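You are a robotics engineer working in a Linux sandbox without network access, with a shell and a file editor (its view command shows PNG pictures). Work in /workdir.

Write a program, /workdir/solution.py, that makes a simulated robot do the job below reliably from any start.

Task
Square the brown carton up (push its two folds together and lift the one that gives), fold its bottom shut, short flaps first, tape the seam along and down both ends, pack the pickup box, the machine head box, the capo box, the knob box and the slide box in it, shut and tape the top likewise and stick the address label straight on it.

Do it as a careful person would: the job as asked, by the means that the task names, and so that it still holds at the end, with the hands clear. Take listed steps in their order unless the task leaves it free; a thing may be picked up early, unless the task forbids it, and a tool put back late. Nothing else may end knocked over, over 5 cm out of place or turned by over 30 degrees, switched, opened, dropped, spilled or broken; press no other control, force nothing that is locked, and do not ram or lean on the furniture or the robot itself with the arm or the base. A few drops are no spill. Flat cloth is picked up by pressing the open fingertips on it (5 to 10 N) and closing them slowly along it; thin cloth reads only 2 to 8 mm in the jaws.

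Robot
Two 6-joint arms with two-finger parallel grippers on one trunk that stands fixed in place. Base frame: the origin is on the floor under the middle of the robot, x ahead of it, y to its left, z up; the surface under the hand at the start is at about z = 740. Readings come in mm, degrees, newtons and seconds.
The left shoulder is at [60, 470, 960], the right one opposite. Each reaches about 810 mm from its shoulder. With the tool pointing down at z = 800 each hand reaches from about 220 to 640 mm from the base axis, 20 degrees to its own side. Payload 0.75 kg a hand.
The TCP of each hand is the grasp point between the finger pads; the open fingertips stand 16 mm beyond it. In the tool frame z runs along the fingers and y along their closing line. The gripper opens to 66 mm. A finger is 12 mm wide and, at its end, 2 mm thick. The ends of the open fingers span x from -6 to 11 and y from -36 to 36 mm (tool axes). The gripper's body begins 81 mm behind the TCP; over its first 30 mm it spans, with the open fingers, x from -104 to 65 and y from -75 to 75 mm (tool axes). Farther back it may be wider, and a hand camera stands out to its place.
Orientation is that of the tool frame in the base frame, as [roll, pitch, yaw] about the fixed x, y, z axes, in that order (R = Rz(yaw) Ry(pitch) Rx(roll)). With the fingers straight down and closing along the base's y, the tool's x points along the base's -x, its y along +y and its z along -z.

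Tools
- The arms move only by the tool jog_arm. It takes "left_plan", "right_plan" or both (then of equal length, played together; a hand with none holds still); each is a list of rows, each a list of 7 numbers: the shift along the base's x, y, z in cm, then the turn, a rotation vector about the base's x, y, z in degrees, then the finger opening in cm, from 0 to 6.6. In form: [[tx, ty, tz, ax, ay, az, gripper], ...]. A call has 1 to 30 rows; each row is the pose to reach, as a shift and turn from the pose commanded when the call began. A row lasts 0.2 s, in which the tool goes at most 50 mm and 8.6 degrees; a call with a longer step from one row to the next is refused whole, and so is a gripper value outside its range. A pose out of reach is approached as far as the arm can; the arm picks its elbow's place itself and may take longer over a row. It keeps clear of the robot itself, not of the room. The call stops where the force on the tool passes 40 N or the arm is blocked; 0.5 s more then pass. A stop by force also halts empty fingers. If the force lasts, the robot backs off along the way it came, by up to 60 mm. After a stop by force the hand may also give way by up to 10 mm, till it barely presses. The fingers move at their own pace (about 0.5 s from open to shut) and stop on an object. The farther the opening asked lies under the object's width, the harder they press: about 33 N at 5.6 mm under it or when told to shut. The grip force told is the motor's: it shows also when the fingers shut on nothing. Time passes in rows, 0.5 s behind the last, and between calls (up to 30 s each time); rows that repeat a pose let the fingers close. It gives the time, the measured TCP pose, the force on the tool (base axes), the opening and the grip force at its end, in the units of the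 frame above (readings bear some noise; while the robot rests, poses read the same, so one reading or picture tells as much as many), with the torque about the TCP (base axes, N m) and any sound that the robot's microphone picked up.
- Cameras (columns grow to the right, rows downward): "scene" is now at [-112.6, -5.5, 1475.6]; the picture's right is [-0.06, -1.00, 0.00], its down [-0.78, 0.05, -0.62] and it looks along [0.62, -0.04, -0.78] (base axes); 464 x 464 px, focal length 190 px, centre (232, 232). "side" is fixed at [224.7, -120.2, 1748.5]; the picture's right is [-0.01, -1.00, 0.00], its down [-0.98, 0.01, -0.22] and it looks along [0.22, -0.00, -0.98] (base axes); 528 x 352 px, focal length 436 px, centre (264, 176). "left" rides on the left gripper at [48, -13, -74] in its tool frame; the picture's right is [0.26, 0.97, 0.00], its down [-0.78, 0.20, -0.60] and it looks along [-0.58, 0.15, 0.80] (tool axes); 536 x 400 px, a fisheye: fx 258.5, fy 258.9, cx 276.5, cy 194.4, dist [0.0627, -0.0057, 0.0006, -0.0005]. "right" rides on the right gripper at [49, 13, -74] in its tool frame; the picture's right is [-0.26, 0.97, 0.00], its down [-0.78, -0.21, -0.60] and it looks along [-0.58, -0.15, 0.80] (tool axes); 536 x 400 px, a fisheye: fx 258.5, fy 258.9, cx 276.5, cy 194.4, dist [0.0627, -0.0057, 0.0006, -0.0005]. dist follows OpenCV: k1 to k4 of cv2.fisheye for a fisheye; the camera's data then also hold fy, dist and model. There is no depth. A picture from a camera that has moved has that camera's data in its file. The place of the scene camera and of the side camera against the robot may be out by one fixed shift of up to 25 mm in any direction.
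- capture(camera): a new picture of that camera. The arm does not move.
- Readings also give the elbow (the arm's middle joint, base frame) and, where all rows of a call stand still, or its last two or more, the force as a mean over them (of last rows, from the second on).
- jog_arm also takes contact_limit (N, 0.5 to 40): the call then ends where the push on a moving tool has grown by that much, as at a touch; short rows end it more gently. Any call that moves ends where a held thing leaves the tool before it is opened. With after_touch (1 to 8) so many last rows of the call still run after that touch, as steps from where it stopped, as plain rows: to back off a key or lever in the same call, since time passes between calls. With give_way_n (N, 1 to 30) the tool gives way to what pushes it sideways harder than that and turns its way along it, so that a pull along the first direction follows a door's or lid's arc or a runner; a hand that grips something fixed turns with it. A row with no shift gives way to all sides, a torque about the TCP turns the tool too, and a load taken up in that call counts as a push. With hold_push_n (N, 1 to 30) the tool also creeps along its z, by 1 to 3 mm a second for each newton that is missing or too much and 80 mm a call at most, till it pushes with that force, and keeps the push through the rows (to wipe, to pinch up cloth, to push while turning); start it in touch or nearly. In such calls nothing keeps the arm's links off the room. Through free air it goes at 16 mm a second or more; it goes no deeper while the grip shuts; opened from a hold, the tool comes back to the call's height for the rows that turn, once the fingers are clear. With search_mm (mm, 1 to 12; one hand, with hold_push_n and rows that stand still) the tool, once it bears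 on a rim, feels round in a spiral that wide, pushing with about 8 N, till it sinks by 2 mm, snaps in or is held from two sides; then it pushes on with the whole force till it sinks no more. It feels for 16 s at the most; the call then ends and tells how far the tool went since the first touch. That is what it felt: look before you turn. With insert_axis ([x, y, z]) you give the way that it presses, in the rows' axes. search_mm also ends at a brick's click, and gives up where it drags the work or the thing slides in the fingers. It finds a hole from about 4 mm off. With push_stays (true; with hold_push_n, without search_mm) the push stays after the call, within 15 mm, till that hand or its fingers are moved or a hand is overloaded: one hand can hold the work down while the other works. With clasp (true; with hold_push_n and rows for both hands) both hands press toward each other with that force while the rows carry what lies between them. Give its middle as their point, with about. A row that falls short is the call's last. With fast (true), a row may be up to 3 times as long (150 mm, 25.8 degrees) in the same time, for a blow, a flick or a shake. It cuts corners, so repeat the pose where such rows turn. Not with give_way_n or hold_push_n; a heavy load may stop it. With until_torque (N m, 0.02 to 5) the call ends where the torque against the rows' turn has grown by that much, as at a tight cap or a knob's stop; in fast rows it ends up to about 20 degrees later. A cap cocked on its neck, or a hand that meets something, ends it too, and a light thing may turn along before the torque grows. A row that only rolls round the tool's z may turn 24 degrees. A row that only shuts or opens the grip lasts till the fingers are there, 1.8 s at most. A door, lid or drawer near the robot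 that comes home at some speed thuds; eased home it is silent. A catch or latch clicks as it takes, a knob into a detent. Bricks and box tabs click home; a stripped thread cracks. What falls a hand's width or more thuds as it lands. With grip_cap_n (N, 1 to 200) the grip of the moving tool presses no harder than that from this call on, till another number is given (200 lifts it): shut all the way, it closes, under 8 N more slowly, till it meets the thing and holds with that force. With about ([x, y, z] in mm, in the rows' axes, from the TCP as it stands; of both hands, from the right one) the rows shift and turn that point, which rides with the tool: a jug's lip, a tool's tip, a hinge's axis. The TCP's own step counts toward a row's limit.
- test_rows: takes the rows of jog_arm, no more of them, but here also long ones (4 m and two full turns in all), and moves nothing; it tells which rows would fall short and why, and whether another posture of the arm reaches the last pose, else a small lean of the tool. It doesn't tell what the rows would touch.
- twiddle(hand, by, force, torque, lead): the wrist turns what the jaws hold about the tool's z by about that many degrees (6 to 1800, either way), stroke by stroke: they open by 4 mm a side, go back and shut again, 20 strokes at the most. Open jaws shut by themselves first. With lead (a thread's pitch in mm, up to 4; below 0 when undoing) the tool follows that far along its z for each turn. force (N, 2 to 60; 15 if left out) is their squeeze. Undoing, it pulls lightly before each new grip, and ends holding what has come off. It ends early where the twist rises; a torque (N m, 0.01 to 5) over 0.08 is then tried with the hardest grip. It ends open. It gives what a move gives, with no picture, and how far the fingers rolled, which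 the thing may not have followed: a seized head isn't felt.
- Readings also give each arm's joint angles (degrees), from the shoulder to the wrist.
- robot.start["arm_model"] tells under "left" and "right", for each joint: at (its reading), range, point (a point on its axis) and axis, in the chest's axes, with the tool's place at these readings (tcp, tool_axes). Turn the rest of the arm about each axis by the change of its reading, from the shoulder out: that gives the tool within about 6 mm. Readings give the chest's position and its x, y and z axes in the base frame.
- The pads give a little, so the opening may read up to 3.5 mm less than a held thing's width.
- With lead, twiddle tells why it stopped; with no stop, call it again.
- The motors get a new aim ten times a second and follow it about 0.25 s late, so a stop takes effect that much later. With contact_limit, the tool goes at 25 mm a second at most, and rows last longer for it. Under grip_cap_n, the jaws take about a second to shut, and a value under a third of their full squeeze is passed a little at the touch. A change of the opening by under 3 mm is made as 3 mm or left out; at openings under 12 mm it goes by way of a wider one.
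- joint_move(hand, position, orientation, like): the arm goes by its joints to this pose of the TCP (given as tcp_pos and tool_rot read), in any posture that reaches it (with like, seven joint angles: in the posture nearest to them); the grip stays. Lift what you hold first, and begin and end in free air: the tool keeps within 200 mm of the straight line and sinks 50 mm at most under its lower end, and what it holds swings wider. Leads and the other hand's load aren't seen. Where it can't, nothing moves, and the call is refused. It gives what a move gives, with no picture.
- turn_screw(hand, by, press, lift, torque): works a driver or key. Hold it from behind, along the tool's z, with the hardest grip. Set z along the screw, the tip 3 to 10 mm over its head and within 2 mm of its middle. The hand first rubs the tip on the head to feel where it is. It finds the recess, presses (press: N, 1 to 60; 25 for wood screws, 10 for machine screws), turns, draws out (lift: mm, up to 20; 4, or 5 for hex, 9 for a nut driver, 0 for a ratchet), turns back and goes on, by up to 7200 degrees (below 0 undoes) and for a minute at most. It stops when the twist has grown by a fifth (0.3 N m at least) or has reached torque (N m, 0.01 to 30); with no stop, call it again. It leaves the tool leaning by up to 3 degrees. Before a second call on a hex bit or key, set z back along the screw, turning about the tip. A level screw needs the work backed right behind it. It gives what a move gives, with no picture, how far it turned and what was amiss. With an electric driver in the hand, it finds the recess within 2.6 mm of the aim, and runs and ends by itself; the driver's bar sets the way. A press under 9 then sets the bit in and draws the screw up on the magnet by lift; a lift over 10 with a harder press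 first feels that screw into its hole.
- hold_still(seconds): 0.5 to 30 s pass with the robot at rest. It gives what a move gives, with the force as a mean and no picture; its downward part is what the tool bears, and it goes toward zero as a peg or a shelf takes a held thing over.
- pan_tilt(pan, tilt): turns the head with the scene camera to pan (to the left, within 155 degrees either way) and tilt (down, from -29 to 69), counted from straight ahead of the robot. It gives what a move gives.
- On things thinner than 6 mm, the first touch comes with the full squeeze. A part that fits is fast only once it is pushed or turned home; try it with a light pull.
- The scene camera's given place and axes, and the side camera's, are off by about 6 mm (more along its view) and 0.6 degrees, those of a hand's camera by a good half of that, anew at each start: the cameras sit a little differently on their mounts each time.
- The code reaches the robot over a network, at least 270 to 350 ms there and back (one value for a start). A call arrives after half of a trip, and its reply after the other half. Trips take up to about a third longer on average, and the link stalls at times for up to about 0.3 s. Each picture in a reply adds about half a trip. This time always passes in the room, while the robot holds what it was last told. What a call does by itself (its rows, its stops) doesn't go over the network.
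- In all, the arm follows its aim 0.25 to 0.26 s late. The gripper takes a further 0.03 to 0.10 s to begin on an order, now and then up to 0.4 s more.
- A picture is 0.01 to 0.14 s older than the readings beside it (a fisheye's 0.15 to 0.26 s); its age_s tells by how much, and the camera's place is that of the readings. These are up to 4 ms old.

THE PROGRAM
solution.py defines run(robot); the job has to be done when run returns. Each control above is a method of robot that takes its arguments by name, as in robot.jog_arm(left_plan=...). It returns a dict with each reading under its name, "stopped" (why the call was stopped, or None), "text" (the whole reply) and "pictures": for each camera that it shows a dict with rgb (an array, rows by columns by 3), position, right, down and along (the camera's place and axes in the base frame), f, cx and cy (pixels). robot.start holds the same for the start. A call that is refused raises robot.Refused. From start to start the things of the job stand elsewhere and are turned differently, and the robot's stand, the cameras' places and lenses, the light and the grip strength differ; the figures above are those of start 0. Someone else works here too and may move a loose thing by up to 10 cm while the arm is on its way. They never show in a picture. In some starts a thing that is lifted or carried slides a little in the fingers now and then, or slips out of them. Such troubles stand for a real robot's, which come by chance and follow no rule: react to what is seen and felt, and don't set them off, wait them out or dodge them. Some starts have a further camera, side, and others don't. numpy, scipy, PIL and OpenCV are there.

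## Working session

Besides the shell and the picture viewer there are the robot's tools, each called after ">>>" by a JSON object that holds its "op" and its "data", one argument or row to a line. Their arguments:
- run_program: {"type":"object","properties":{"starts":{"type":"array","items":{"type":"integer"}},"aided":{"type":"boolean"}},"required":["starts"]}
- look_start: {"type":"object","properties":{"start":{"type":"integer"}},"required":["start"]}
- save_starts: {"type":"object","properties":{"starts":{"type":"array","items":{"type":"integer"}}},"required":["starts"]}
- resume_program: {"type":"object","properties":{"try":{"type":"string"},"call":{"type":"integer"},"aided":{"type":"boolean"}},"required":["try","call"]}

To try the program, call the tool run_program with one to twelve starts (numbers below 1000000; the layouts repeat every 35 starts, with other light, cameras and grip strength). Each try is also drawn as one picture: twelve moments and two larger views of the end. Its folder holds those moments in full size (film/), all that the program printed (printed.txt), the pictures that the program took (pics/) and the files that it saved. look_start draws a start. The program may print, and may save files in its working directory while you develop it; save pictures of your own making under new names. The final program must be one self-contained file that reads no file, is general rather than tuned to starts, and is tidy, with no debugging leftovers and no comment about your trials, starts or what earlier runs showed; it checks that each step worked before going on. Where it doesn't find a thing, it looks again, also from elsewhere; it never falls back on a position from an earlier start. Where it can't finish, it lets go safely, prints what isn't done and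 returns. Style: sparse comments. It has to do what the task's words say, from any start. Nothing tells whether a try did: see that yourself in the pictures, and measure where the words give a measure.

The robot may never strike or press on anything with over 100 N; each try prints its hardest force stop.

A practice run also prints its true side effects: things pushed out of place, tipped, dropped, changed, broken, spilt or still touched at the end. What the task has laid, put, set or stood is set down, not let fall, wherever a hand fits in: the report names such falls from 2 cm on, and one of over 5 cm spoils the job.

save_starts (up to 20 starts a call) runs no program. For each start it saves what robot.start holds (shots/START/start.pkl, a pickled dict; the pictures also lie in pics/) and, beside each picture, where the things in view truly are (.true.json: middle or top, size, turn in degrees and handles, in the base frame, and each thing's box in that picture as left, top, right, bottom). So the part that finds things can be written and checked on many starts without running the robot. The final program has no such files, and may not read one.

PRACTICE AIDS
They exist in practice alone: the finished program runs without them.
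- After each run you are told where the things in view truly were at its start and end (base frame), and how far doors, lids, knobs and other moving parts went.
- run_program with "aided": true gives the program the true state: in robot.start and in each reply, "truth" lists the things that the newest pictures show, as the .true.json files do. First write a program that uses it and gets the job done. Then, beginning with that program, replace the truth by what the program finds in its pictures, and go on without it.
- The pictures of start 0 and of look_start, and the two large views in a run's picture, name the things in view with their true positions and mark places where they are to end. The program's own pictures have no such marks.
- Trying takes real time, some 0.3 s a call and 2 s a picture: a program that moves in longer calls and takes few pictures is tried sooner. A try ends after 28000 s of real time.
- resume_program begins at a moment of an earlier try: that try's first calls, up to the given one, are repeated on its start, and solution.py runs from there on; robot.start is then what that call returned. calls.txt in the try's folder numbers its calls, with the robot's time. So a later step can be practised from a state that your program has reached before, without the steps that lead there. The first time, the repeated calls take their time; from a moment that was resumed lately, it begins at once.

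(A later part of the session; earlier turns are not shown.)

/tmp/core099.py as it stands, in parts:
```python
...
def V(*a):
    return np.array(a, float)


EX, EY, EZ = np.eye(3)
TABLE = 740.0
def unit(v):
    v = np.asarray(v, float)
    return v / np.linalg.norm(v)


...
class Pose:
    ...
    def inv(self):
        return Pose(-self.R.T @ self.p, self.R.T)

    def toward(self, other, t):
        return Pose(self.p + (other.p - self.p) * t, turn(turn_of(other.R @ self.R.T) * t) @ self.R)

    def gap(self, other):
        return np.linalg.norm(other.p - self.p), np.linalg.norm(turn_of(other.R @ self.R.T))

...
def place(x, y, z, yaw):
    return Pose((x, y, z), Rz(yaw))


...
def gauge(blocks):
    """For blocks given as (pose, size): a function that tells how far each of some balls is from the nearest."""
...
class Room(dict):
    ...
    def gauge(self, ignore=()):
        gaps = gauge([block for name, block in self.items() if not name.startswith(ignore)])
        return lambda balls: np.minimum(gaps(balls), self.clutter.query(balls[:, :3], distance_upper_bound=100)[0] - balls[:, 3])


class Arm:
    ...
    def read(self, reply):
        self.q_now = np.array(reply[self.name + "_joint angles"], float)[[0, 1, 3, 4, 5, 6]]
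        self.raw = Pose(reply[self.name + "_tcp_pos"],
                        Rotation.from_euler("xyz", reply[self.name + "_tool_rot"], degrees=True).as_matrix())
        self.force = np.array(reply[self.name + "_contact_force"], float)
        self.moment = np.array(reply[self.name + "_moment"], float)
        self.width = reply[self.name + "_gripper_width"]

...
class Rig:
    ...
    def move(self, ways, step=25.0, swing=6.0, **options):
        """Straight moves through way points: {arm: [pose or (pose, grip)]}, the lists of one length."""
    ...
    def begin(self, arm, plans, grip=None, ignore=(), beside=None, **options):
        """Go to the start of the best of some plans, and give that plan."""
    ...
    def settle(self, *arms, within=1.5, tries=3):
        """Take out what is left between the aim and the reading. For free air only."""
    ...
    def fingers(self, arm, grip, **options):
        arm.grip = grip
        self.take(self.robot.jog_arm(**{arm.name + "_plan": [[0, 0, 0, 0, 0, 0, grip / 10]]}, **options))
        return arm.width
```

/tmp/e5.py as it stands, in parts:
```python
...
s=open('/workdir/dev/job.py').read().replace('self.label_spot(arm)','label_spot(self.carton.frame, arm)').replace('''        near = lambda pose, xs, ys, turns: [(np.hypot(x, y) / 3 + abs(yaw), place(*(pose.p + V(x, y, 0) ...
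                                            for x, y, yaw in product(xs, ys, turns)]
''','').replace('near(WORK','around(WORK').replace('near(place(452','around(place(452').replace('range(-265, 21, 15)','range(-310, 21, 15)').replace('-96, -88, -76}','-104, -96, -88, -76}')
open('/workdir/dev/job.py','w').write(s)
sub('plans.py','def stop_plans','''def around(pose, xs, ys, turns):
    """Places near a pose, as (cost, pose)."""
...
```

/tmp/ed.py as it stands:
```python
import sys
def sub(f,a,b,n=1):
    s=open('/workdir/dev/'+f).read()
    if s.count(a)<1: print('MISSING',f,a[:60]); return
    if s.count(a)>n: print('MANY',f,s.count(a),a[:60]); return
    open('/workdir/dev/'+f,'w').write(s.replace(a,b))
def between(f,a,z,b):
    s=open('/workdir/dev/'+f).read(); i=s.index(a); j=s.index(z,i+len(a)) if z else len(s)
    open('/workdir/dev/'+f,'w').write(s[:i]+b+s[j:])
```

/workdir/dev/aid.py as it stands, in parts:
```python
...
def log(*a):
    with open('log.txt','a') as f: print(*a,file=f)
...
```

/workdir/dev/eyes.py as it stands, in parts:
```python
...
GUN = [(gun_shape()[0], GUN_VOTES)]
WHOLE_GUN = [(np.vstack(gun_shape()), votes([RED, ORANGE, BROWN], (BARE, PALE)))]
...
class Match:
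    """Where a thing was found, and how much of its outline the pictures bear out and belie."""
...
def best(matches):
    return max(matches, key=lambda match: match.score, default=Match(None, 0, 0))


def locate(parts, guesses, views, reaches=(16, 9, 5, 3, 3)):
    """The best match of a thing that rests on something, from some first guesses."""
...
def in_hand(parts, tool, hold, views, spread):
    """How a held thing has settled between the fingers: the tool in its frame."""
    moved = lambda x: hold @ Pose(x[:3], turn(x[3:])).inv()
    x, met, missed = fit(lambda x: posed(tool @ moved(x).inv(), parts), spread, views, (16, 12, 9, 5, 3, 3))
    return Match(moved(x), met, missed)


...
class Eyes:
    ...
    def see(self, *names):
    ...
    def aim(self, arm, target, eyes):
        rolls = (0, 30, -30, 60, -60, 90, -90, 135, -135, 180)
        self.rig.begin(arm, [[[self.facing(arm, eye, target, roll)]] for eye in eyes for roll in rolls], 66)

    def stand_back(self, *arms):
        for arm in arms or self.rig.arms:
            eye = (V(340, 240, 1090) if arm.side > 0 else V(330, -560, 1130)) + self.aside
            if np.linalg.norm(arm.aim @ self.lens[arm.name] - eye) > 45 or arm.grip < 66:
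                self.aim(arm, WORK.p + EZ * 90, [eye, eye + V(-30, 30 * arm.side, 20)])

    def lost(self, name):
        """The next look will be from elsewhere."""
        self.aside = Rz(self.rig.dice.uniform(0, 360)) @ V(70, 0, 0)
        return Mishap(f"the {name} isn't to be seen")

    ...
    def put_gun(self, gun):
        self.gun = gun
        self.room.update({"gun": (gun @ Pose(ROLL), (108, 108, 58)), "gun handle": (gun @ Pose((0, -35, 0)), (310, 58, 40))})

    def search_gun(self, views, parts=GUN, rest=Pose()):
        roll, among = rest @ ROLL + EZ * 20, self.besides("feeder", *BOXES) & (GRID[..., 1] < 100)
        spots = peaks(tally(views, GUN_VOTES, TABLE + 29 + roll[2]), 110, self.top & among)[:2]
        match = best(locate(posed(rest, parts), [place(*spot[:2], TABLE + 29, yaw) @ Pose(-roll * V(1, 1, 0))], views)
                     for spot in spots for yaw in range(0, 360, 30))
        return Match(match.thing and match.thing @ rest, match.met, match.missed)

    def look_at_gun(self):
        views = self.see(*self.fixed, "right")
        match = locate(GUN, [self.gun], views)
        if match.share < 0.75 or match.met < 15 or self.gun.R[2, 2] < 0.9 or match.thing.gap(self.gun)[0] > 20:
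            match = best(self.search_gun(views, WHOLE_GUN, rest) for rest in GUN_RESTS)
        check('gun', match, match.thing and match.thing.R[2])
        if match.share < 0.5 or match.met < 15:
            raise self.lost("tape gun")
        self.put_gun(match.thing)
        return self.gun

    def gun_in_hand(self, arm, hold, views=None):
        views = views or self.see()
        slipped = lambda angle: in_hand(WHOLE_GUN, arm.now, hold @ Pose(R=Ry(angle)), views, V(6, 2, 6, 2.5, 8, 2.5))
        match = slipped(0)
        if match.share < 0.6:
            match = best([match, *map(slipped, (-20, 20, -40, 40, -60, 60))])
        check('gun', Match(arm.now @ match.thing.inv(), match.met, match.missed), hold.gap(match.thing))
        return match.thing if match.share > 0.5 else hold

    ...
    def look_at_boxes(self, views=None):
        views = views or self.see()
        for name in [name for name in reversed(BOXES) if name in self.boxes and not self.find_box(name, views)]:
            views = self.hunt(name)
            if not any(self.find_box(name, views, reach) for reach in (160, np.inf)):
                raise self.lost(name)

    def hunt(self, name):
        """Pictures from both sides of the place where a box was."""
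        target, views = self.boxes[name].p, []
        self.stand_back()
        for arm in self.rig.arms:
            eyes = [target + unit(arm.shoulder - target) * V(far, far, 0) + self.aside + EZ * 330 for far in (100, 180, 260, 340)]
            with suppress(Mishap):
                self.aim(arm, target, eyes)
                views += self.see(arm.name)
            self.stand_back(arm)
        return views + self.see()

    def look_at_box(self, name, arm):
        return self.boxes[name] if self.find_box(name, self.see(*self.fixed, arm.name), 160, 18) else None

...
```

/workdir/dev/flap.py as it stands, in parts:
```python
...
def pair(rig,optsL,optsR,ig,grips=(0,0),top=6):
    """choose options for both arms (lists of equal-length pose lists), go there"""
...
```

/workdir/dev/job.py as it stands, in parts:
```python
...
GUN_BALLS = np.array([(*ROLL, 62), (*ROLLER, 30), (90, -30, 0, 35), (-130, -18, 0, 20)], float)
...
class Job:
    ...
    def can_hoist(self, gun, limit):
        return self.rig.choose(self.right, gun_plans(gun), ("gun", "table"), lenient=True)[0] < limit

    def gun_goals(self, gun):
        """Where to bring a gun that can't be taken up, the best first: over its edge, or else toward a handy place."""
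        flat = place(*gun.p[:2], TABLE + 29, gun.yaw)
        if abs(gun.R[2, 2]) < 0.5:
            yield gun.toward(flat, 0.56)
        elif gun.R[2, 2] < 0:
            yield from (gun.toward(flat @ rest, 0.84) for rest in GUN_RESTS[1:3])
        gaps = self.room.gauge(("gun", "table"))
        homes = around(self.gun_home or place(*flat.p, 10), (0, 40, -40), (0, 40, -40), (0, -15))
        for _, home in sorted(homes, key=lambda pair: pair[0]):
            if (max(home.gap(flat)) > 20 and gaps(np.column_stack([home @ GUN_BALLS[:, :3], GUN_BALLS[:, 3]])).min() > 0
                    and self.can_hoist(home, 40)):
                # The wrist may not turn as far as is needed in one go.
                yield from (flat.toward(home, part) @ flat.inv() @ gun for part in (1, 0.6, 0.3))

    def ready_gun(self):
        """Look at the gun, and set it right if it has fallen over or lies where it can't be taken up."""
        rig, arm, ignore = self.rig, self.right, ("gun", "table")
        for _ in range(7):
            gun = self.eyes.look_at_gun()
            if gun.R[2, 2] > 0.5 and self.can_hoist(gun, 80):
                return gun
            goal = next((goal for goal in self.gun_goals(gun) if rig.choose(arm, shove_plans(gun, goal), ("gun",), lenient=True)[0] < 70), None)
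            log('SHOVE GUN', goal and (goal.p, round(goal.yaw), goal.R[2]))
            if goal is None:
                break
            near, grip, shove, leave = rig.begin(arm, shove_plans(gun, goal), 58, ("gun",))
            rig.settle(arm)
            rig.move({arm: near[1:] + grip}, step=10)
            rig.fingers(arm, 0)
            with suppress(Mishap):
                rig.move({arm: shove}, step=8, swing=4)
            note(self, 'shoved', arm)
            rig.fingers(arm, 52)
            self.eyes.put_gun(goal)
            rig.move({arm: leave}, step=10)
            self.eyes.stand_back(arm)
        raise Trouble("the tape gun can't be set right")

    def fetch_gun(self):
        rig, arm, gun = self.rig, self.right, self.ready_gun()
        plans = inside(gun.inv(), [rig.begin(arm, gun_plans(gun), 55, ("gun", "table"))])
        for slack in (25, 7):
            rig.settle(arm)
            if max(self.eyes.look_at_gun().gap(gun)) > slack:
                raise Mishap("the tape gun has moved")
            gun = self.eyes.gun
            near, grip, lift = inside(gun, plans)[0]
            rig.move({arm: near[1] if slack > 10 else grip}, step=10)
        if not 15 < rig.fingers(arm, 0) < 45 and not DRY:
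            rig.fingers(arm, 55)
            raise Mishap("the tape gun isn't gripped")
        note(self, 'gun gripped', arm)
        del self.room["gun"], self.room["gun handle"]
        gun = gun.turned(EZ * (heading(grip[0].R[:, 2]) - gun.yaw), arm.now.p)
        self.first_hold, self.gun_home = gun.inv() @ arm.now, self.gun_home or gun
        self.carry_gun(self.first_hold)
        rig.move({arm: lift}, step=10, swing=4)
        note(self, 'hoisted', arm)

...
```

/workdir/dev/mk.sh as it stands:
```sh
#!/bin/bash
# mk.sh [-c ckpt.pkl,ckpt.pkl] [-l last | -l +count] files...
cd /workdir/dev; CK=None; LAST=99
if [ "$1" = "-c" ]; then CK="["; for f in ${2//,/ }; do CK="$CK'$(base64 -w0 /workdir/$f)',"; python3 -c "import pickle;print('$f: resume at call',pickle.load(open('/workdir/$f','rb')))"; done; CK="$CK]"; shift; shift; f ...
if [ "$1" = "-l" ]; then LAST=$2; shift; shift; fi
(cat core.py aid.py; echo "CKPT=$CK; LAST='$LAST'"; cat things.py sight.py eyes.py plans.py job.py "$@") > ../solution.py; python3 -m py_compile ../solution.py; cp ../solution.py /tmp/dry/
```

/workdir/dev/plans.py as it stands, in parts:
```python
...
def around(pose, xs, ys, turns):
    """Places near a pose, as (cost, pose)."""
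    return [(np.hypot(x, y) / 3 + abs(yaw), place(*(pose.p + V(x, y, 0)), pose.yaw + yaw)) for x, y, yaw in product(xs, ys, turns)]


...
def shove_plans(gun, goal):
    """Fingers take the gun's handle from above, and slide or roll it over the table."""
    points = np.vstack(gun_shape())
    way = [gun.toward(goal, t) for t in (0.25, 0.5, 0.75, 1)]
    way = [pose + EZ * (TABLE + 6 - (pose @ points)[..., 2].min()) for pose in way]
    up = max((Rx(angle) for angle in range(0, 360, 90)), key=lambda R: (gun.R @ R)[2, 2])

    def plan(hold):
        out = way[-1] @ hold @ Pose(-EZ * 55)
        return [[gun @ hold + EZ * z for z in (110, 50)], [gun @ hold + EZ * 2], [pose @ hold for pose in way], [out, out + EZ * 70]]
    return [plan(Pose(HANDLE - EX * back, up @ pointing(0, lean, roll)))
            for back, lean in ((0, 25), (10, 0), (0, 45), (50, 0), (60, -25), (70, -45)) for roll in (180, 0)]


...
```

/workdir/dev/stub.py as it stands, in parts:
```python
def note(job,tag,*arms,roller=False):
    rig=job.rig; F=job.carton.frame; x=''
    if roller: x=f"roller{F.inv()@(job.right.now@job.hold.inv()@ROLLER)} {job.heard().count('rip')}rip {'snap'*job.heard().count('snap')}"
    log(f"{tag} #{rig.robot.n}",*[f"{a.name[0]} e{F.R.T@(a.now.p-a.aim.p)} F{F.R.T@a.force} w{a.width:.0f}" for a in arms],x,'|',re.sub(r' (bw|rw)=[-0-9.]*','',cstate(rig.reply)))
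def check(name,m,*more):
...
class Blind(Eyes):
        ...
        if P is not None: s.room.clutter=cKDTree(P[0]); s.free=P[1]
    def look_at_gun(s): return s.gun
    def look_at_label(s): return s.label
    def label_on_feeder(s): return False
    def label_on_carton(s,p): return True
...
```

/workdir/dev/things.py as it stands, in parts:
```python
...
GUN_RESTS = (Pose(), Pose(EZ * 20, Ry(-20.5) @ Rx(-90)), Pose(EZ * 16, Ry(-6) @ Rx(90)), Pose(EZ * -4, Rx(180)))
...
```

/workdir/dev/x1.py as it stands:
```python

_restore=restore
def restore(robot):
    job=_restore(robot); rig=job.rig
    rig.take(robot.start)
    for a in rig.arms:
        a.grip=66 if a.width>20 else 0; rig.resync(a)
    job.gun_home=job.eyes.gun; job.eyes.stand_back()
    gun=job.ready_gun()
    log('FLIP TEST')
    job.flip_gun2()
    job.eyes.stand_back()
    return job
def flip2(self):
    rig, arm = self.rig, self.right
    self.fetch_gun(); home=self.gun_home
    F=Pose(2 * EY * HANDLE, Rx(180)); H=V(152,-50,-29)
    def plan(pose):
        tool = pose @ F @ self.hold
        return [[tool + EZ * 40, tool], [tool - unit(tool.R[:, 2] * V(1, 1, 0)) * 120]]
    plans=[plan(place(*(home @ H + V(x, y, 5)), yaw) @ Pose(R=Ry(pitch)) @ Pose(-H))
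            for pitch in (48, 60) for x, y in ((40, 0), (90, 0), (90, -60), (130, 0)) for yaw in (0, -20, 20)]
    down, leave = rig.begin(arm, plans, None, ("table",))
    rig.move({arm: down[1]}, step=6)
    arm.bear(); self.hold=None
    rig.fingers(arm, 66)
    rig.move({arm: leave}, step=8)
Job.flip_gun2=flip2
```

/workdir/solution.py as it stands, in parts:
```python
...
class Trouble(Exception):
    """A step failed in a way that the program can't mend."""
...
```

View /workdir/v/a.png

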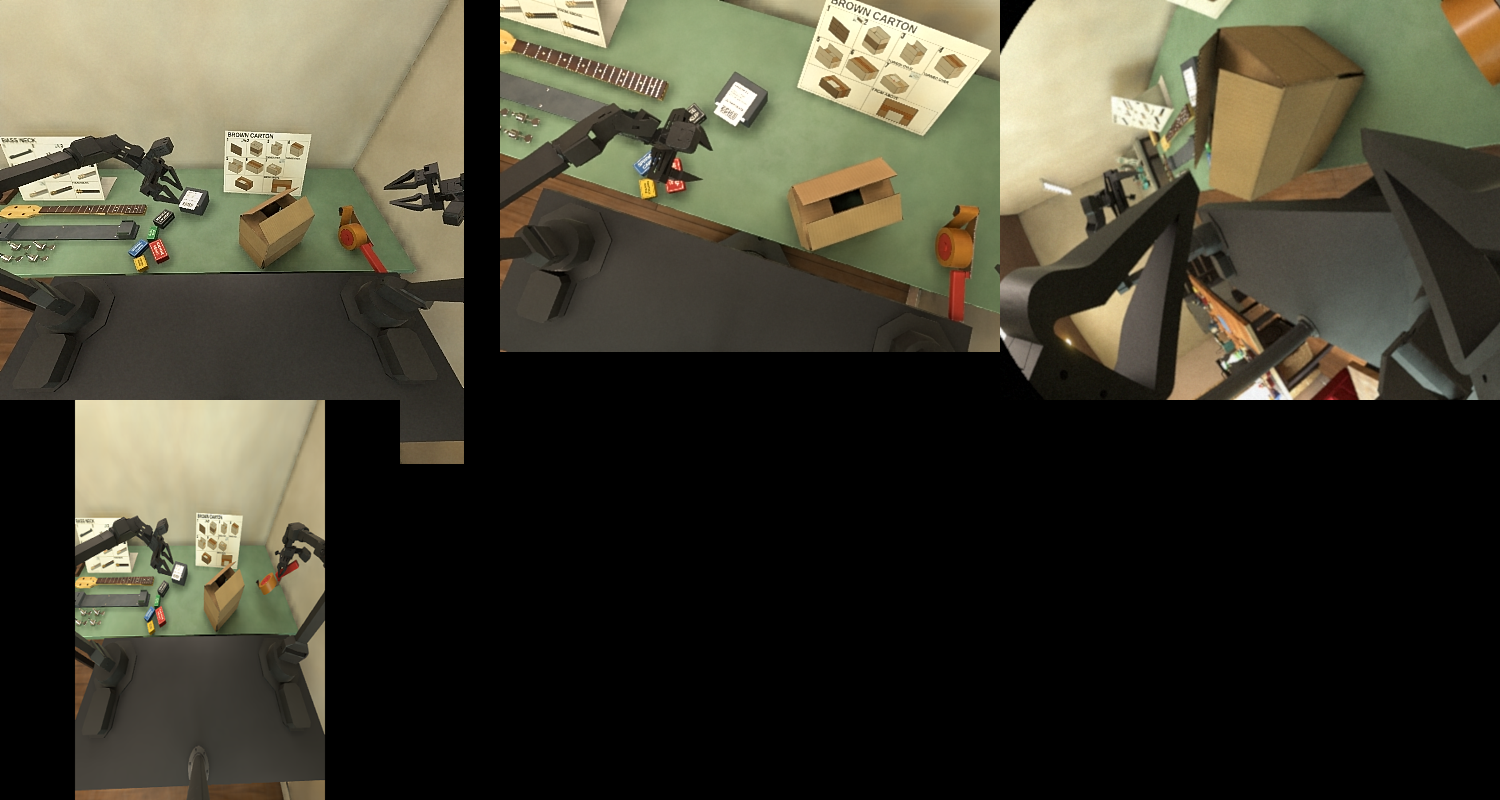

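```bash
cd /workdir/dev; cat > /tmp/e.py <<'E'
exec(open('/tmp/ed.py').read())
between('eyes.py','    def look_at_gun(','    def gun_in_hand(','''    def look_at_gun(self, least=0.55):
        match = locate(GUN, [self.gun], self.see(*self.fixed, "right"))
        check('gun', match)
        if match.share > least and match.met > 15:
            self.put_gun(match.thing)
            return self.gun
        return None

    def find_gun(self):
        """The gun, however it has come to rest."""
        last = self.gun
        if last.R[2, 2] > 0.999 and self.look_at_gun(0.75) and self.gun.gap(last)[0] < 20:
            return self.gun
        views = self.hunt(V(*last.p[:2], TABLE), [self.arms["right"]])
        rested = [self.search_gun(views, WHOLE_GUN, rest) for rest in GUN_RESTS]
        # It may also lean on something, or hang over the table's edge.
        free = [(rest.thing, in_hand(WHOLE_GUN, rest.thing, Pose(), views, V(15, 15, 15, 10, 10, 15))) for rest in rested if rest.thing]
        match = best(Match(gun @ fitted.thing.inv(), fitted.met, fitted.missed) for gun, fitted in free)
        log('   rests', [(round(m.met), round(m.missed)) for m in rested], [(round(m.met), round(m.missed)) for _, m in free])
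        if rested[0].share > max(0.6, match.share - 0.08):
            match = rested[0]
        check('gun', match, match.thing and match.thing.R[2])
        if match.share < 0.5 or match.met < 25:
            raise self.lost("tape gun")
        self.put_gun(match.thing)
        return self.gun

''')
between('eyes.py','    def hunt(','    def look_at_box(','''    def hunt(self, target, arms):
        """Pictures of the place where a thing was, also from near by."""
        views = []
        self.stand_back()
        for arm in arms:
            eyes = [target + unit(arm.shoulder - target) * V(far, far, 0) + self.aside + EZ * 330 for far in (100, 180, 260, 340, 20)]
            with suppress(Mishap):
                self.aim(arm, target, eyes)
                views += self.see(arm.name)
            self.stand_back(arm)
        return views + self.see()

''')
sub('eyes.py','views = self.hunt(name)','views = self.hunt(self.boxes[name].p, self.rig.arms)')
between('job.py','    def gun_goals(','    def ready_gun(','''    def gun_goals(self, gun):
        """Where to bring a gun that can't be taken up, the best first: to a handy place, and there over its edge."""
        flat, rest = place(*gun.p[:2], TABLE + 29, gun.yaw), max(GUN_RESTS, key=lambda rest: rest.R[2] @ gun.R[2])
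        home, gaps = self.gun_home or place(*flat.p, 10), self.room.gauge(("gun", "table"))
        rolls = {0: [], 3: [gun.toward(flat @ edge, 0.84) for edge in GUN_RESTS[1:3]]}.get(GUN_RESTS.index(rest), [gun.toward(flat, 0.56)])
        if home.gap(flat)[0] < 70:
            yield from rolls
        for _, spot in sorted(around(home, (0, 40, -40), (0, 40, -40), (0, -15)), key=lambda pair: pair[0]):
            if (max(gun.gap(spot @ rest)) > 12 and gaps(np.column_stack([spot @ GUN_BALLS[:, :3], GUN_BALLS[:, 3]])).min() > 0
                    and self.can_hoist(spot, 40)):
                # The wrist may not turn as far as is needed in one go.
                yield from (gun.toward(spot @ rest, part) for part in (1, 0.6, 0.3))
        yield from rolls

''')
sub('job.py','''            gun = self.eyes.look_at_gun()
            if gun.R[2, 2] > 0.5 and''','''            gun = self.eyes.find_gun()
            if gun.R[2, 2] > 0.999 and''')
sub('job.py','''            if max(self.eyes.look_at_gun().gap(gun)) > slack:''','''            if not self.eyes.look_at_gun() or max(self.eyes.gun.gap(gun)) > slack:''')
sub('stub.py','    def look_at_gun(s): return s.gun\n','    def look_at_gun(s): return s.gun\n    def find_gun(s): return s.gun\n')
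E
python3 /tmp/e.py; bash mk.sh -c runs/099_start21/ck_5.pkl -l +1 stub.py x1.py
```

```text
runs/099_start21/ck_5.pkl: resume at call 430
```

>>> {"op": "resume_program", "data": {
  "try": "099_start21",
  "call": 446,
  "aided": true
}}

```text
start 21: the program crashed; ended at 930 s after 60 calls; force stops 0; side effects: none; picture: runs/104_start21/film.png
truly, at the start (base frame, mm): brown carton middle [349.0, -101.0, 742.0], turned -87.0 degrees; pickup box middle [286.0, 120.0, 759.0], turned -81.0 degrees; brown carton inside top [305.0, -103.0, 823.0], turned -87.0 degrees; machine head box middle [482.0, 318.0, 756.0], turned 170.0 degrees; capo box middle [396.0, 110.0, 753.0], turned -8.0 degrees; knob box middle [569.0, -86.0, 754.0], turned -155.0 degrees; slide box middle [375.0, 219.0, 756.0], turned 117.0 degrees; address label middle [576.0, 178.0, 815.0], turned -106.0 degrees; brown carton left wall middle [347.0, -61.0, 748.0], turned to 2.0 degrees (shut 90.0, open 0.0); brown carton left bottom flap middle [260.0, -65.0, 748.0], turned to 0.0 degrees (shut 90.0, open 0.0); brown carton left top flap middle [434.0, -56.0, 748.0], turned to 0.0 degrees (shut 90.0, open 0.0); brown carton front bottom flap middle [258.0, -106.0, 742.0], turned to 0.0 degrees (shut 90.0, open 0.0); brown carton front top flap middle [440.0, -96.0, 742.0], turned to 0.0 degrees (shut 90.0, open 0.0); brown carton back wall middle [358.0, -260.0, 751.0], turned to 178.0 degrees (shut 90.0, open 0.0); brown carton back bottom flap middle [266.0, -265.0, 751.0], turned to 0.0 degrees (shut 90.0, open 0.0); brown carton back top flap middle [449.0, -256.0, 751.0], turned to 0.0 degrees (shut 90.0, open 0.0)
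truly, at the end (base frame, mm): brown carton middle [309.0, -235.0, 871.0], turned -54.0 degrees; pickup box middle [503.0, 306.0, 759.0], turned -30.0 degrees; brown carton inside top [375.0, -187.0, 916.0], turned -54.0 degrees; machine head box middle [323.0, 294.0, 756.0], turned -150.0 degrees; capo box middle [338.0, 384.0, 753.0], turned -31.0 degrees; knob box middle [264.0, 354.0, 754.0], turned -151.0 degrees; slide box middle [413.0, 339.0, 756.0], turned 0.0 degrees; address label middle [576.0, 178.0, 815.0], turned -106.0 degrees; brown carton left wall middle [306.0, -90.0, 871.0], turned to 87.6 degrees (shut 90.0, open 0.0); brown carton left bottom flap middle [328.0, -124.0, 919.0], turned to 88.8 degrees (shut 90.0, open 0.0); brown carton back bottom flap middle [422.0, -161.0, 951.0], turned to 45.5 degrees (shut 90.0, open 0.0); brown carton back wall middle [445.0, -144.0, 871.0], turned to 92.4 degrees (shut 90.0, open 0.0); brown carton left top flap middle [306.0, -90.0, 784.0], turned to 0.0 degrees (shut 90.0, open 0.0); label feeder middle [601.0, 171.0, 777.0], turned -106.0 degrees; brown carton front bottom flap middle [335.0, -216.0, 947.0], turned to 52.9 degrees (shut 90.0, open 0.0); brown carton back top flap middle [444.0, -145.0, 780.0], turned to 2.2 degrees (shut 90.0, open 0.0)
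truly, parts that move: brown carton left wall turns from 90 (shut) to 0 (open) degrees: 2 at the start, 2 to 87.6 on the way, 87.6 at the end; brown carton left bottom flap turns from 90 (shut) to 0 (open) degrees: 0 at the start, 0 to 88.8 on the way, 88.8 at the end; brown carton left top flap turns from 90 (shut) to 0 (open) degrees: 0 at the start, 0 to 0 on the way, 0 at the end; brown carton front bottom flap turns from 90 (shut) to 0 (open) degrees: 0 at the start, 0 to 52.9 on the way, 52.9 at the end; brown carton front top flap turns from 90 (shut) to 0 (open) degrees: 0 at the start, 0 to 1.4 on the way, 1.4 at the end; brown carton back wall turns from 90 (shut) to 0 (open) degrees: 178 at the start, 92.4 to 178 on the way, 92.4 at the end; brown carton back bottom flap turns from 90 (shut) to 0 (open) degrees: 0 at the start, 0 to 45.5 on the way, 45.5 at the end; brown carton back top flap turns from 90 (shut) to 0 (open) degrees: 0 at the start, 0 to 2.2 on the way, 2.2 at the end
Traceback (most recent call last):
  File "solution.py", line 2675, in run
    job=restore(robot) if CKPT else Job(robot)
        ~~~~~~~^^^^^^^
  File "solution.py", line 2696, in restore
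    job.flip_gun2()
    ~~~~~~~~~~~~~^^
  File "solution.py", line 2708, in flip2
    down, leave = rig.begin(arm, plans, None, ("table",))
                  ~~~~~~~~~^^^^^^^^^^^^^^^^^^^^^^^^^^^^^^
  File "solution.py", line 527, in begin
    self.travel(arm, path[0], grip, **options)
    ~~~~~~~~~~~^^^^^^^^^^^^^^^^^^^^^^^^^^^^^^^
  File "solution.py", line 502, in travel
    raise Mishap(stop)
<run_path>.Mishap: stopped in row 17 (right hand): the held thing left the tool; the commanded pose is now the measured one
```

```bash
cd /workdir/runs; r=$(ls -d 1* | tail -1); echo $r; cat $r/log.txt | /tmp/f 170 | grep -v "^tape\|TEXT" | head -60
```

```text
104_start21
RESYNC right True [ 3.3 0.3 11.5]
 see gun #435 29/65 [ 373.1 -558.8 769. ] 8 err[ 44.1 -17.8 -31. ] -4.2 
 rests [(56, 249), (184, 205), (111, 224), (53, 240)] [(75, 215), (320, 148), (116, 227), (59, 247)]
 see gun #442 320/148 [ 340.9 -536.9 799.6] 13 err[11.9 4.1 -0.4] -0.2 [ 0.1 -1. -0. ]
SHOVE GUN (array([ 438.9, -514.6, 789. ]), 11, array([ 0.4, -0.9, 0. ]))
begin ready_gun right 2.2 [9] 12 [-17.8 -12.3 134.5 -11.8 77.6 -29. ]
shoved #446 r e[-1.2 -0.4 -0.1] F[-2.2 -3.7 0.9] w34 | C[309, -235, 871] yaw-54 tilt90 bbf=45.5 ftf=1.4 lbf=88.8 lw=87.6 rbf=88.7 
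 rests [(40, 210), (400, 182), (190, 260), (80, 285)] [(68, 153), (405, 165), (198, 236), (74, 327)]
 see gun #456 405/165 [ 435.7 -514.1 790. ] 11 err[10.7 3.9 1. ] -0.2 [ 0.4 -0.9 0. ]
SHOVE GUN (array([ 435.7, -514.1, 778.3]), 6, array([ 0.2, -0.6, 0.8]))
begin ready_gun right 6.2 [9] 12 [-13.2 -1.7 130.1 -2.2 57.3 -26.3]
shoved #460 r e[-0.5 -0.4 -0.5] F[-2.9 -2.6 0.1] w34 | C[309, -235, 871] yaw-54 tilt90 bbf=45.5 ftf=1.4 lbf=88.8 lw=87.6 rbf=88.7 
 rests [(211, 82), (26, 167), (39, 213), (132, 184)] [(202, 81), (50, 154), (100, 231), (137, 173)]
 see gun #470 211/82 [ 444.5 -524.6 769. ] -5 err[11.5 3.4 0. ] 0.3 [0. 0. 1.]
FLIP TEST
 see gun #473 68/1 [ 444.7 -524. 769. ] -4 err[11.7 4. 0. ] 0.8 
begin fetch_gun right 18.0 [65] 252 [-23.7 -2. 151.7 123.3 27.1 31.1]
 see gun #479 105/4 [ 444.8 -524.4 769. ] -4 err[11.8 3.6 0. ] 1.1 
 see gun #484 83/5 [ 444.8 -525. 769. ] -4 err[11.8 3. 0. ] 1.0 
gun gripped #486 r e[1.6 0.7 0.9] F[-1.3 -2.5 2.8] w22 | C[309, -235, 871] yaw-54 tilt90 bbf=45.5 ftf=1.4 lbf=88.8 lw=87.6 rbf=88.7 
hoisted #488 r e[-1.4 2. -1.3] F[-0.2 0.5 -6.2] w22 | C[309, -235, 871] yaw-54 tilt90 bbf=45.5 lbf=88.8 lw=87.6 rbf=88.7 
begin flip2 right 2.7 [2] 24 [-28. 17.5 130. -56.9 -60.7 23.8]
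JOINT MOVE refused
STOP stopped in row 17 (right hand): the held thing left the tool; the commanded pose is now the measured one []
TRAVEL MISS right stopped in row 17 (right hand): the held thing left the tool; the commanded pose is now the measured one [-12.3 8.7 93. -11.8 -10.3 125.2] [-28. 1
```

```bash
cd /workdir/runs; grep -c "JOINT MOVE refused" 09[0-9]*/log.txt | grep -v ":0"; grep -B1 -A2 "JOINT MOVE refused" 09[0-9]*/log.txt | cut -c1-200 | head -40; echo; grep -h "begin start_tape right\|begin return_gun\|begin fetch_gun" 09[7-9]*/log.txt | awk '{gsub(/[\[\]]/," "); n=NF; print $2, ($(n-1)>0?"+":"-")}' | sort | uniq -c; tail -5 104_start21/log.txt | cut -c1-300
```

```text
097_start16/log.txt:1
097_start18/log.txt:4
097_start23/log.txt:1
097_start25/log.txt:1
097_start16/log.txt-begin set_down left 2.3 [0] 1 [ 48.6  26.3 116.7 -85.9 -28.5  55.4]
097_start16/log.txt:JOINT MOVE refused
097_start16/log.txt-  see capo box #615 58/2 [299.9   8.7 824.5] -91 err[-1.1 -3.3 -0.5] -0.7 [1.3 0.7]
097_start16/log.txt-over #616 l e[ 0.8 -0.3  0.9] F[-4.   0.4  2.2] w41  | C[443, -123, 792] yaw-52 tilt90 bbf=90 fbf=90 ftf=-12.8 lbf=89.7 ltf=0.2 lw=87.6 
--
097_start18/log.txt-begin set_down left 1.9 [0] 1 [ 59.1   6.3 144.2 -60.8  44.1 135.6]
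097_start18/log.txt:JOINT MOVE refused
097_start18/log.txt-  see slide box #256 55/16 [312.3 343.2 818.4] -150 err[-5.7  4.2 -5.6] 0.3 [ 4.4 11.7]
097_start18/log.txt-over #260 l e[-2.1 -0.2  0.5] F[ 1.3 -0.3  0.1] w31  | bbf=0 btf=0 
--
097_start18/log.txt-begin set_down left 11.0 [0] 1 [  60.3   59.9   42.8 -140.1  -66.4   99.6]
097_start18/log.txt:JOINT MOVE refused
097_start18/log.txt-RESYNC left True [ 1.5  1.2 -3. ]
097_start18/log.txt-  see slide box #292 67/21 [ 278.5 -153.2  820.1] 55 err[-3.5  2.8 -3.9] -1.5 [ 1.8 12.4]
--
097_start18/log.txt-begin set_down left 1.8 [0] 1 [ 59.1   6.3 144.2 -60.8  44.1 135.6]
097_start18/log.txt:JOINT MOVE refused
097_start18/log.txt-  see slide box #324 45/14 [319.1 341.6 825.3] -150 err[-5.9  3.6 -2.7] 0.9 [6.5 9.5]
097_start18/log.txt-over #327 l e[0.7 0.3 0.7] F[-2.7  0.4 -3.9] w31  | bbf=0 rbf=-0 
--
097_start18/log.txt-begin set_down left 10.6 [0] 1 [  60.5   59.6   43.5 -140.2  -65.1  100.8]
097_start18/log.txt:JOINT MOVE refused
097_start18/log.txt-RESYNC left True [ 4.4 -2.2  1.4]
097_start18/log.txt-  see slide box #365 76/6 [ 276.2 -156.3  823.6] 58 err[-2.8  3.7 -0.4] 0.0 [ 5.6 10.8]
--
097_start23/log.txt-begin set_down left 2.4 [0] 1 [ 49.2   8.2 143.3 114.  -43.7 -38.1]
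097_start23/log.txt:JOINT MOVE refused
097_start23/log.txt-  see capo box #165 46/1 [345.  356.2 818.4] 30 err[-3.   0.2  0.4] 0.1 [3.2 4.3]
097_start23/log.txt-over #168 l e[ 0.8 -0.3  1.1] F[-0.3 -0.4 -3.8] w41  | bbf=0 ltf=0 rbf=-0 
--
097_start25/log.txt-begin set_down right 6.8 [0] 1 [ 70.2  55.6  52.1  18.5  33.2 -33.7]
097_start25/log.txt:JOINT MOVE refused
097_start25/log.txt-  see slide box #172 73/9 [270.4 191.6 822.8] 90 err[-9.6  4.6 -3.2] 0.0 [3.6 0.7]
097_start25/log.txt-over #176 r e[-0.6 -0.5  2.6] F[ 1.3 -0.3 -2.6] w31  | fbf=0 ftf=0 lbf=0 ltf=0 lw=2 

     53 fetch_gun +
     90 return_gun +
     72 start_tape +
begin flip2 right 2.7 [2] 24 [-28.   17.5 130.  -56.9 -60.7  23.8]
JOINT MOVE refused
TEXT 490 stopped in row 17 (right hand): the held thing left the tool; the commanded pose is now the measured one
STOP stopped in row 17 (right hand): the held thing left the tool; the commanded pose is now the measured one []
TRAVEL MISS right stopped in row 17 (right hand): the held thing left the tool; the commanded pose is now the measured one [-12.3   8.7  93.  -11.8 -10.3 125.2] [-28.   17.5 130.  -56.9 -60.7  23.8]
```

```bash
cd /workdir/dev; cat > x1.py <<'E'

_restore=restore
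def restore(robot):
    job=_restore(robot); rig=job.rig; arm=job.right
    gun=job.eyes.find_gun(); job.gun_home=gun
    for k,part in ((1,.84),(3,.56)):
        flat=place(*gun.p[:2],769,gun.yaw); goal=gun.toward(flat@GUN_RESTS[k],part)
        near, grip, shove, leave = rig.begin(arm, shove_plans(gun, goal), 58, ("gun",))
        rig.settle(arm)
        rig.move({arm: near[1:] + grip}, step=10)
        rig.fingers(arm, 0)
        with suppress(Mishap):
            rig.move({arm: shove}, step=8, swing=4)
        note(job, 'shoved', arm)
        rig.fingers(arm, 52)
        job.eyes.put_gun(goal)
        rig.move({arm: leave}, step=10)
        job.eyes.stand_back(arm)
        gun=job.eyes.find_gun()
    return job
E
bash mk.sh -c runs/099_start28/ck_5.pkl -l +1 stub.py x1.py
```

```text
runs/099_start28/ck_5.pkl: resume at call 353
```

>>> {"op": "resume_program", "data": {
  "try": "099_start28",
  "call": 353,
  "aided": true
}}

```text
start 28: the program crashed; ended at 758 s after 20 calls; force stops 0; side effects: none; picture: runs/105_start28/film.png
truly, at the start (base frame, mm): brown carton middle [399.0, -170.0, 742.0], turned -81.0 degrees; pickup box middle [347.0, 134.0, 759.0], turned 39.0 degrees; brown carton inside top [355.0, -177.0, 823.0], turned -81.0 degrees; machine head box middle [494.0, 226.0, 756.0], turned 94.0 degrees; capo box middle [368.0, 36.0, 753.0], turned 9.0 degrees; knob box middle [410.0, 293.0, 754.0], turned -79.0 degrees; slide box middle [653.0, 108.0, 756.0], turned -142.0 degrees; address label middle [458.0, 78.0, 815.0], turned -90.0 degrees; brown carton left bottom flap middle [307.0, -144.0, 748.0], turned to 0.0 degrees (shut 90.0, open 0.0); brown carton left wall middle [393.0, -130.0, 748.0], turned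 to 2.0 degrees (shut 90.0, open 0.0); label feeder middle [484.0, 78.0, 777.0], turned -90.0 degrees; brown carton front bottom flap middle [309.0, -184.0, 742.0], turned to 0.0 degrees (shut 90.0, open 0.0); brown carton left top flap middle [479.0, -117.0, 748.0], turned to 0.0 degrees (shut 90.0, open 0.0); brown carton front top flap middle [489.0, -156.0, 742.0], turned to 0.0 degrees (shut 90.0, open 0.0); brown carton back bottom flap middle [334.0, -342.0, 751.0], turned to 0.0 degrees (shut 90.0, open 0.0); brown carton back wall middle [424.0, -328.0, 751.0], turned to 178.0 degrees (shut 90.0, open 0.0)
truly, at the end (base frame, mm): brown carton middle [309.0, -228.0, 871.0], turned -54.0 degrees; pickup box middle [354.0, 240.0, 759.0], turned 121.0 degrees; brown carton inside top [376.0, -180.0, 916.0], turned -54.0 degrees; machine head box middle [494.0, 226.0, 756.0], turned 94.0 degrees; capo box middle [323.0, 328.0, 753.0], turned 31.0 degrees; knob box middle [410.0, 293.0, 754.0], turned -79.0 degrees; slide box middle [594.0, 202.0, 756.0], turned -147.0 degrees; address label middle [458.0, 78.0, 815.0], turned -90.0 degrees; brown carton right bottom flap middle [426.0, -247.0, 919.0], turned to 88.7 degrees (shut 90.0, open 0.0); brown carton front bottom flap middle [336.0, -209.0, 947.0], turned to 52.9 degrees (shut 90.0, open 0.0); brown carton left wall middle [306.0, -84.0, 871.0], turned to 87.6 degrees (shut 90.0, open 0.0); brown carton left bottom flap middle [329.0, -118.0, 919.0], turned to 88.8 degrees (shut 90.0, open 0.0); brown carton right wall middle [449.0, -281.0, 871.0], turned to 87.6 degrees (shut 90.0, open 0.0); label feeder middle [484.0, 78.0, 777.0], turned -90.0 degrees; brown carton back bottom flap middle [422.0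, -154.0, 951.0], turned to 45.6 degrees (shut 90.0, open 0.0); brown carton back wall middle [446.0, -137.0, 871.0], turned to 92.4 degrees (shut 90.0, open 0.0)
truly, parts that move: brown carton left bottom flap turns from 90 (shut) to 0 (open) degrees: 0 at the start, 0 to 93.3 on the way, 88.8 at the end; brown carton left wall turns from 90 (shut) to 0 (open) degrees: 2 at the start, 2 to 91.9 on the way, 87.6 at the end; brown carton front bottom flap turns from 90 (shut) to 0 (open) degrees: 0 at the start, -4.2 to 90.4 on the way, 52.9 at the end; brown carton left top flap turns from 90 (shut) to 0 (open) degrees: 0 at the start, 0 to 0 on the way, 0 at the end; brown carton front top flap turns from 90 (shut) to 0 (open) degrees: 0 at the start, -0.5 to 5.1 on the way, 1.2 at the end; brown carton back bottom flap turns from 90 (shut) to 0 (open) degrees: 0 at the start, -4.7 to 90.3 on the way, 45.6 at the end; brown carton back wall turns from 90 (shut) to 0 (open) degrees: 178 at the start, 88.1 to 178 on the way, 92.4 at the end; brown carton back top flap turns from 90 (shut) to 0 (open) degrees: 0 at the start, 0 to 3.4 on the way, 2.1 at the end
Traceback (most recent call last):
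  File "solution.py", line 2675, in run
    job=restore(robot) if CKPT else Job(robot)
        ~~~~~~~^^^^^^^
  File "solution.py", line 2693, in restore
    near, grip, shove, leave = rig.begin(arm, shove_plans(gun, goal), 58, ("gun",))
                               ~~~~~~~~~^^^^^^^^^^^^^^^^^^^^^^^^^^^^^^^^^^^^^^^^^^^
  File "solution.py", line 526, in begin
    raise Awkward(f"the {arm.name} arm can't work at {np.round(plans[0][-1][-1].p)}")
<run_path>.Awkward: the right arm can't work at [ 432. -651.  853.]
```

```bash
cd /workdir/runs; r=$(ls -d 1* | tail -1); echo $r; cat $r/log.txt | /tmp/f 150 | grep -v "^tape\|TEXT" | head -60
```

```text
105_start28
 see gun #356 47/0 [ 489.7 -581.3 769. ] 12 
begin restore right 16.5 [11] 12 [-16.1 33. 88.8 -16.4 100. -20.9]
STOP stopped in row 9 (right hand): the held thing left the tool; the commanded pose is now the measured one []
shoved #361 r e[ 0. -0.4 3.2] F[-2.1 -1.3 2.7] w0 | C[309, -228, 871] yaw-54 tilt90 bbf=45.6 lbf=88.8 lw=87.6 
RESYNC right True [-0.9 1. 2. ]
 rests [(183, 86), (30, 166), (52, 236), (121, 158)] [(185, 80), (79, 187), (111, 225), (118, 165)]
 see gun #373 183/86 [ 495.5 -590.1 769. ] 13 [0. 0. 1.]
begin restore right inf None 12 None
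WHY follow6/32 follow26/32 follow23/32 follow22/32 follow17/32
```

```bash
cd /workdir/dev; cat > /tmp/e.py <<'E'
exec(open('/tmp/ed.py').read())
sub('job.py','''        rolls = {0: [], 3: [gun.toward(flat @ edge, 0.84) for edge in GUN_RESTS[1:3]]}.get(GUN_RESTS.index(rest), [gun.toward(flat, 0.56)])
''','''        rolls = [gun.toward(flat, 0.56)] if rest.R[2, 2] < 0.5 else []
''')
sub('job.py','''                return gun
            goal = next(''','''                return gun
            if gun.R[2, 2] < -0.5:
                raise Trouble("the tape gun lies on its wrong side")
            goal = next(''')
sub('plans.py','((0, 25), (10, 0), (0, 45), (50, 0), (60, -25), (70, -45))','((0, 25), (10, 0), (0, 45), (40, 0), (45, -25))')
E
python3 /tmp/e.py; bash mk.sh stub.py; bash da.sh 21 | cut -c1-200; python3 tidy.py; cp ../solution.py /tmp/final106.py
```

```text
21 10 s 16 [ 378 -182 ] -52 127 l 11 [ 452 -170 ] -66 120 f 27 [410 -55 ] -104 73 dry ok, clock 1331
Traceback (most recent call last):
  File "/workdir/dev/tidy.py", line 7, in <module>
    t=ast.parse(s); assert not re.search(r'\b(DRY|HELD|log|note|explain|truth)\(|DRY',s)
                           ^^^^^^^^^^^^^^^^^^^^^^^^^^^^^^^^^^^^^^^^^^^^^^^^^^^^^^^^^^^^^
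AssertionError
```

```bash
cd /workdir/dev; sed -i 's/\\b(DRY|HELD|log|note|explain|truth)/(?<![.\\w])(DRY|HELD|log|note|explain|truth)/' tidy.py; python3 tidy.py; cp ../solution.py /tmp/final106.py; bash mk.sh stub.py
```

```text
unused defs ['run']
unused attrs set()
unused in ready_gun {'ignore'}
2472 lines, longest 144
```

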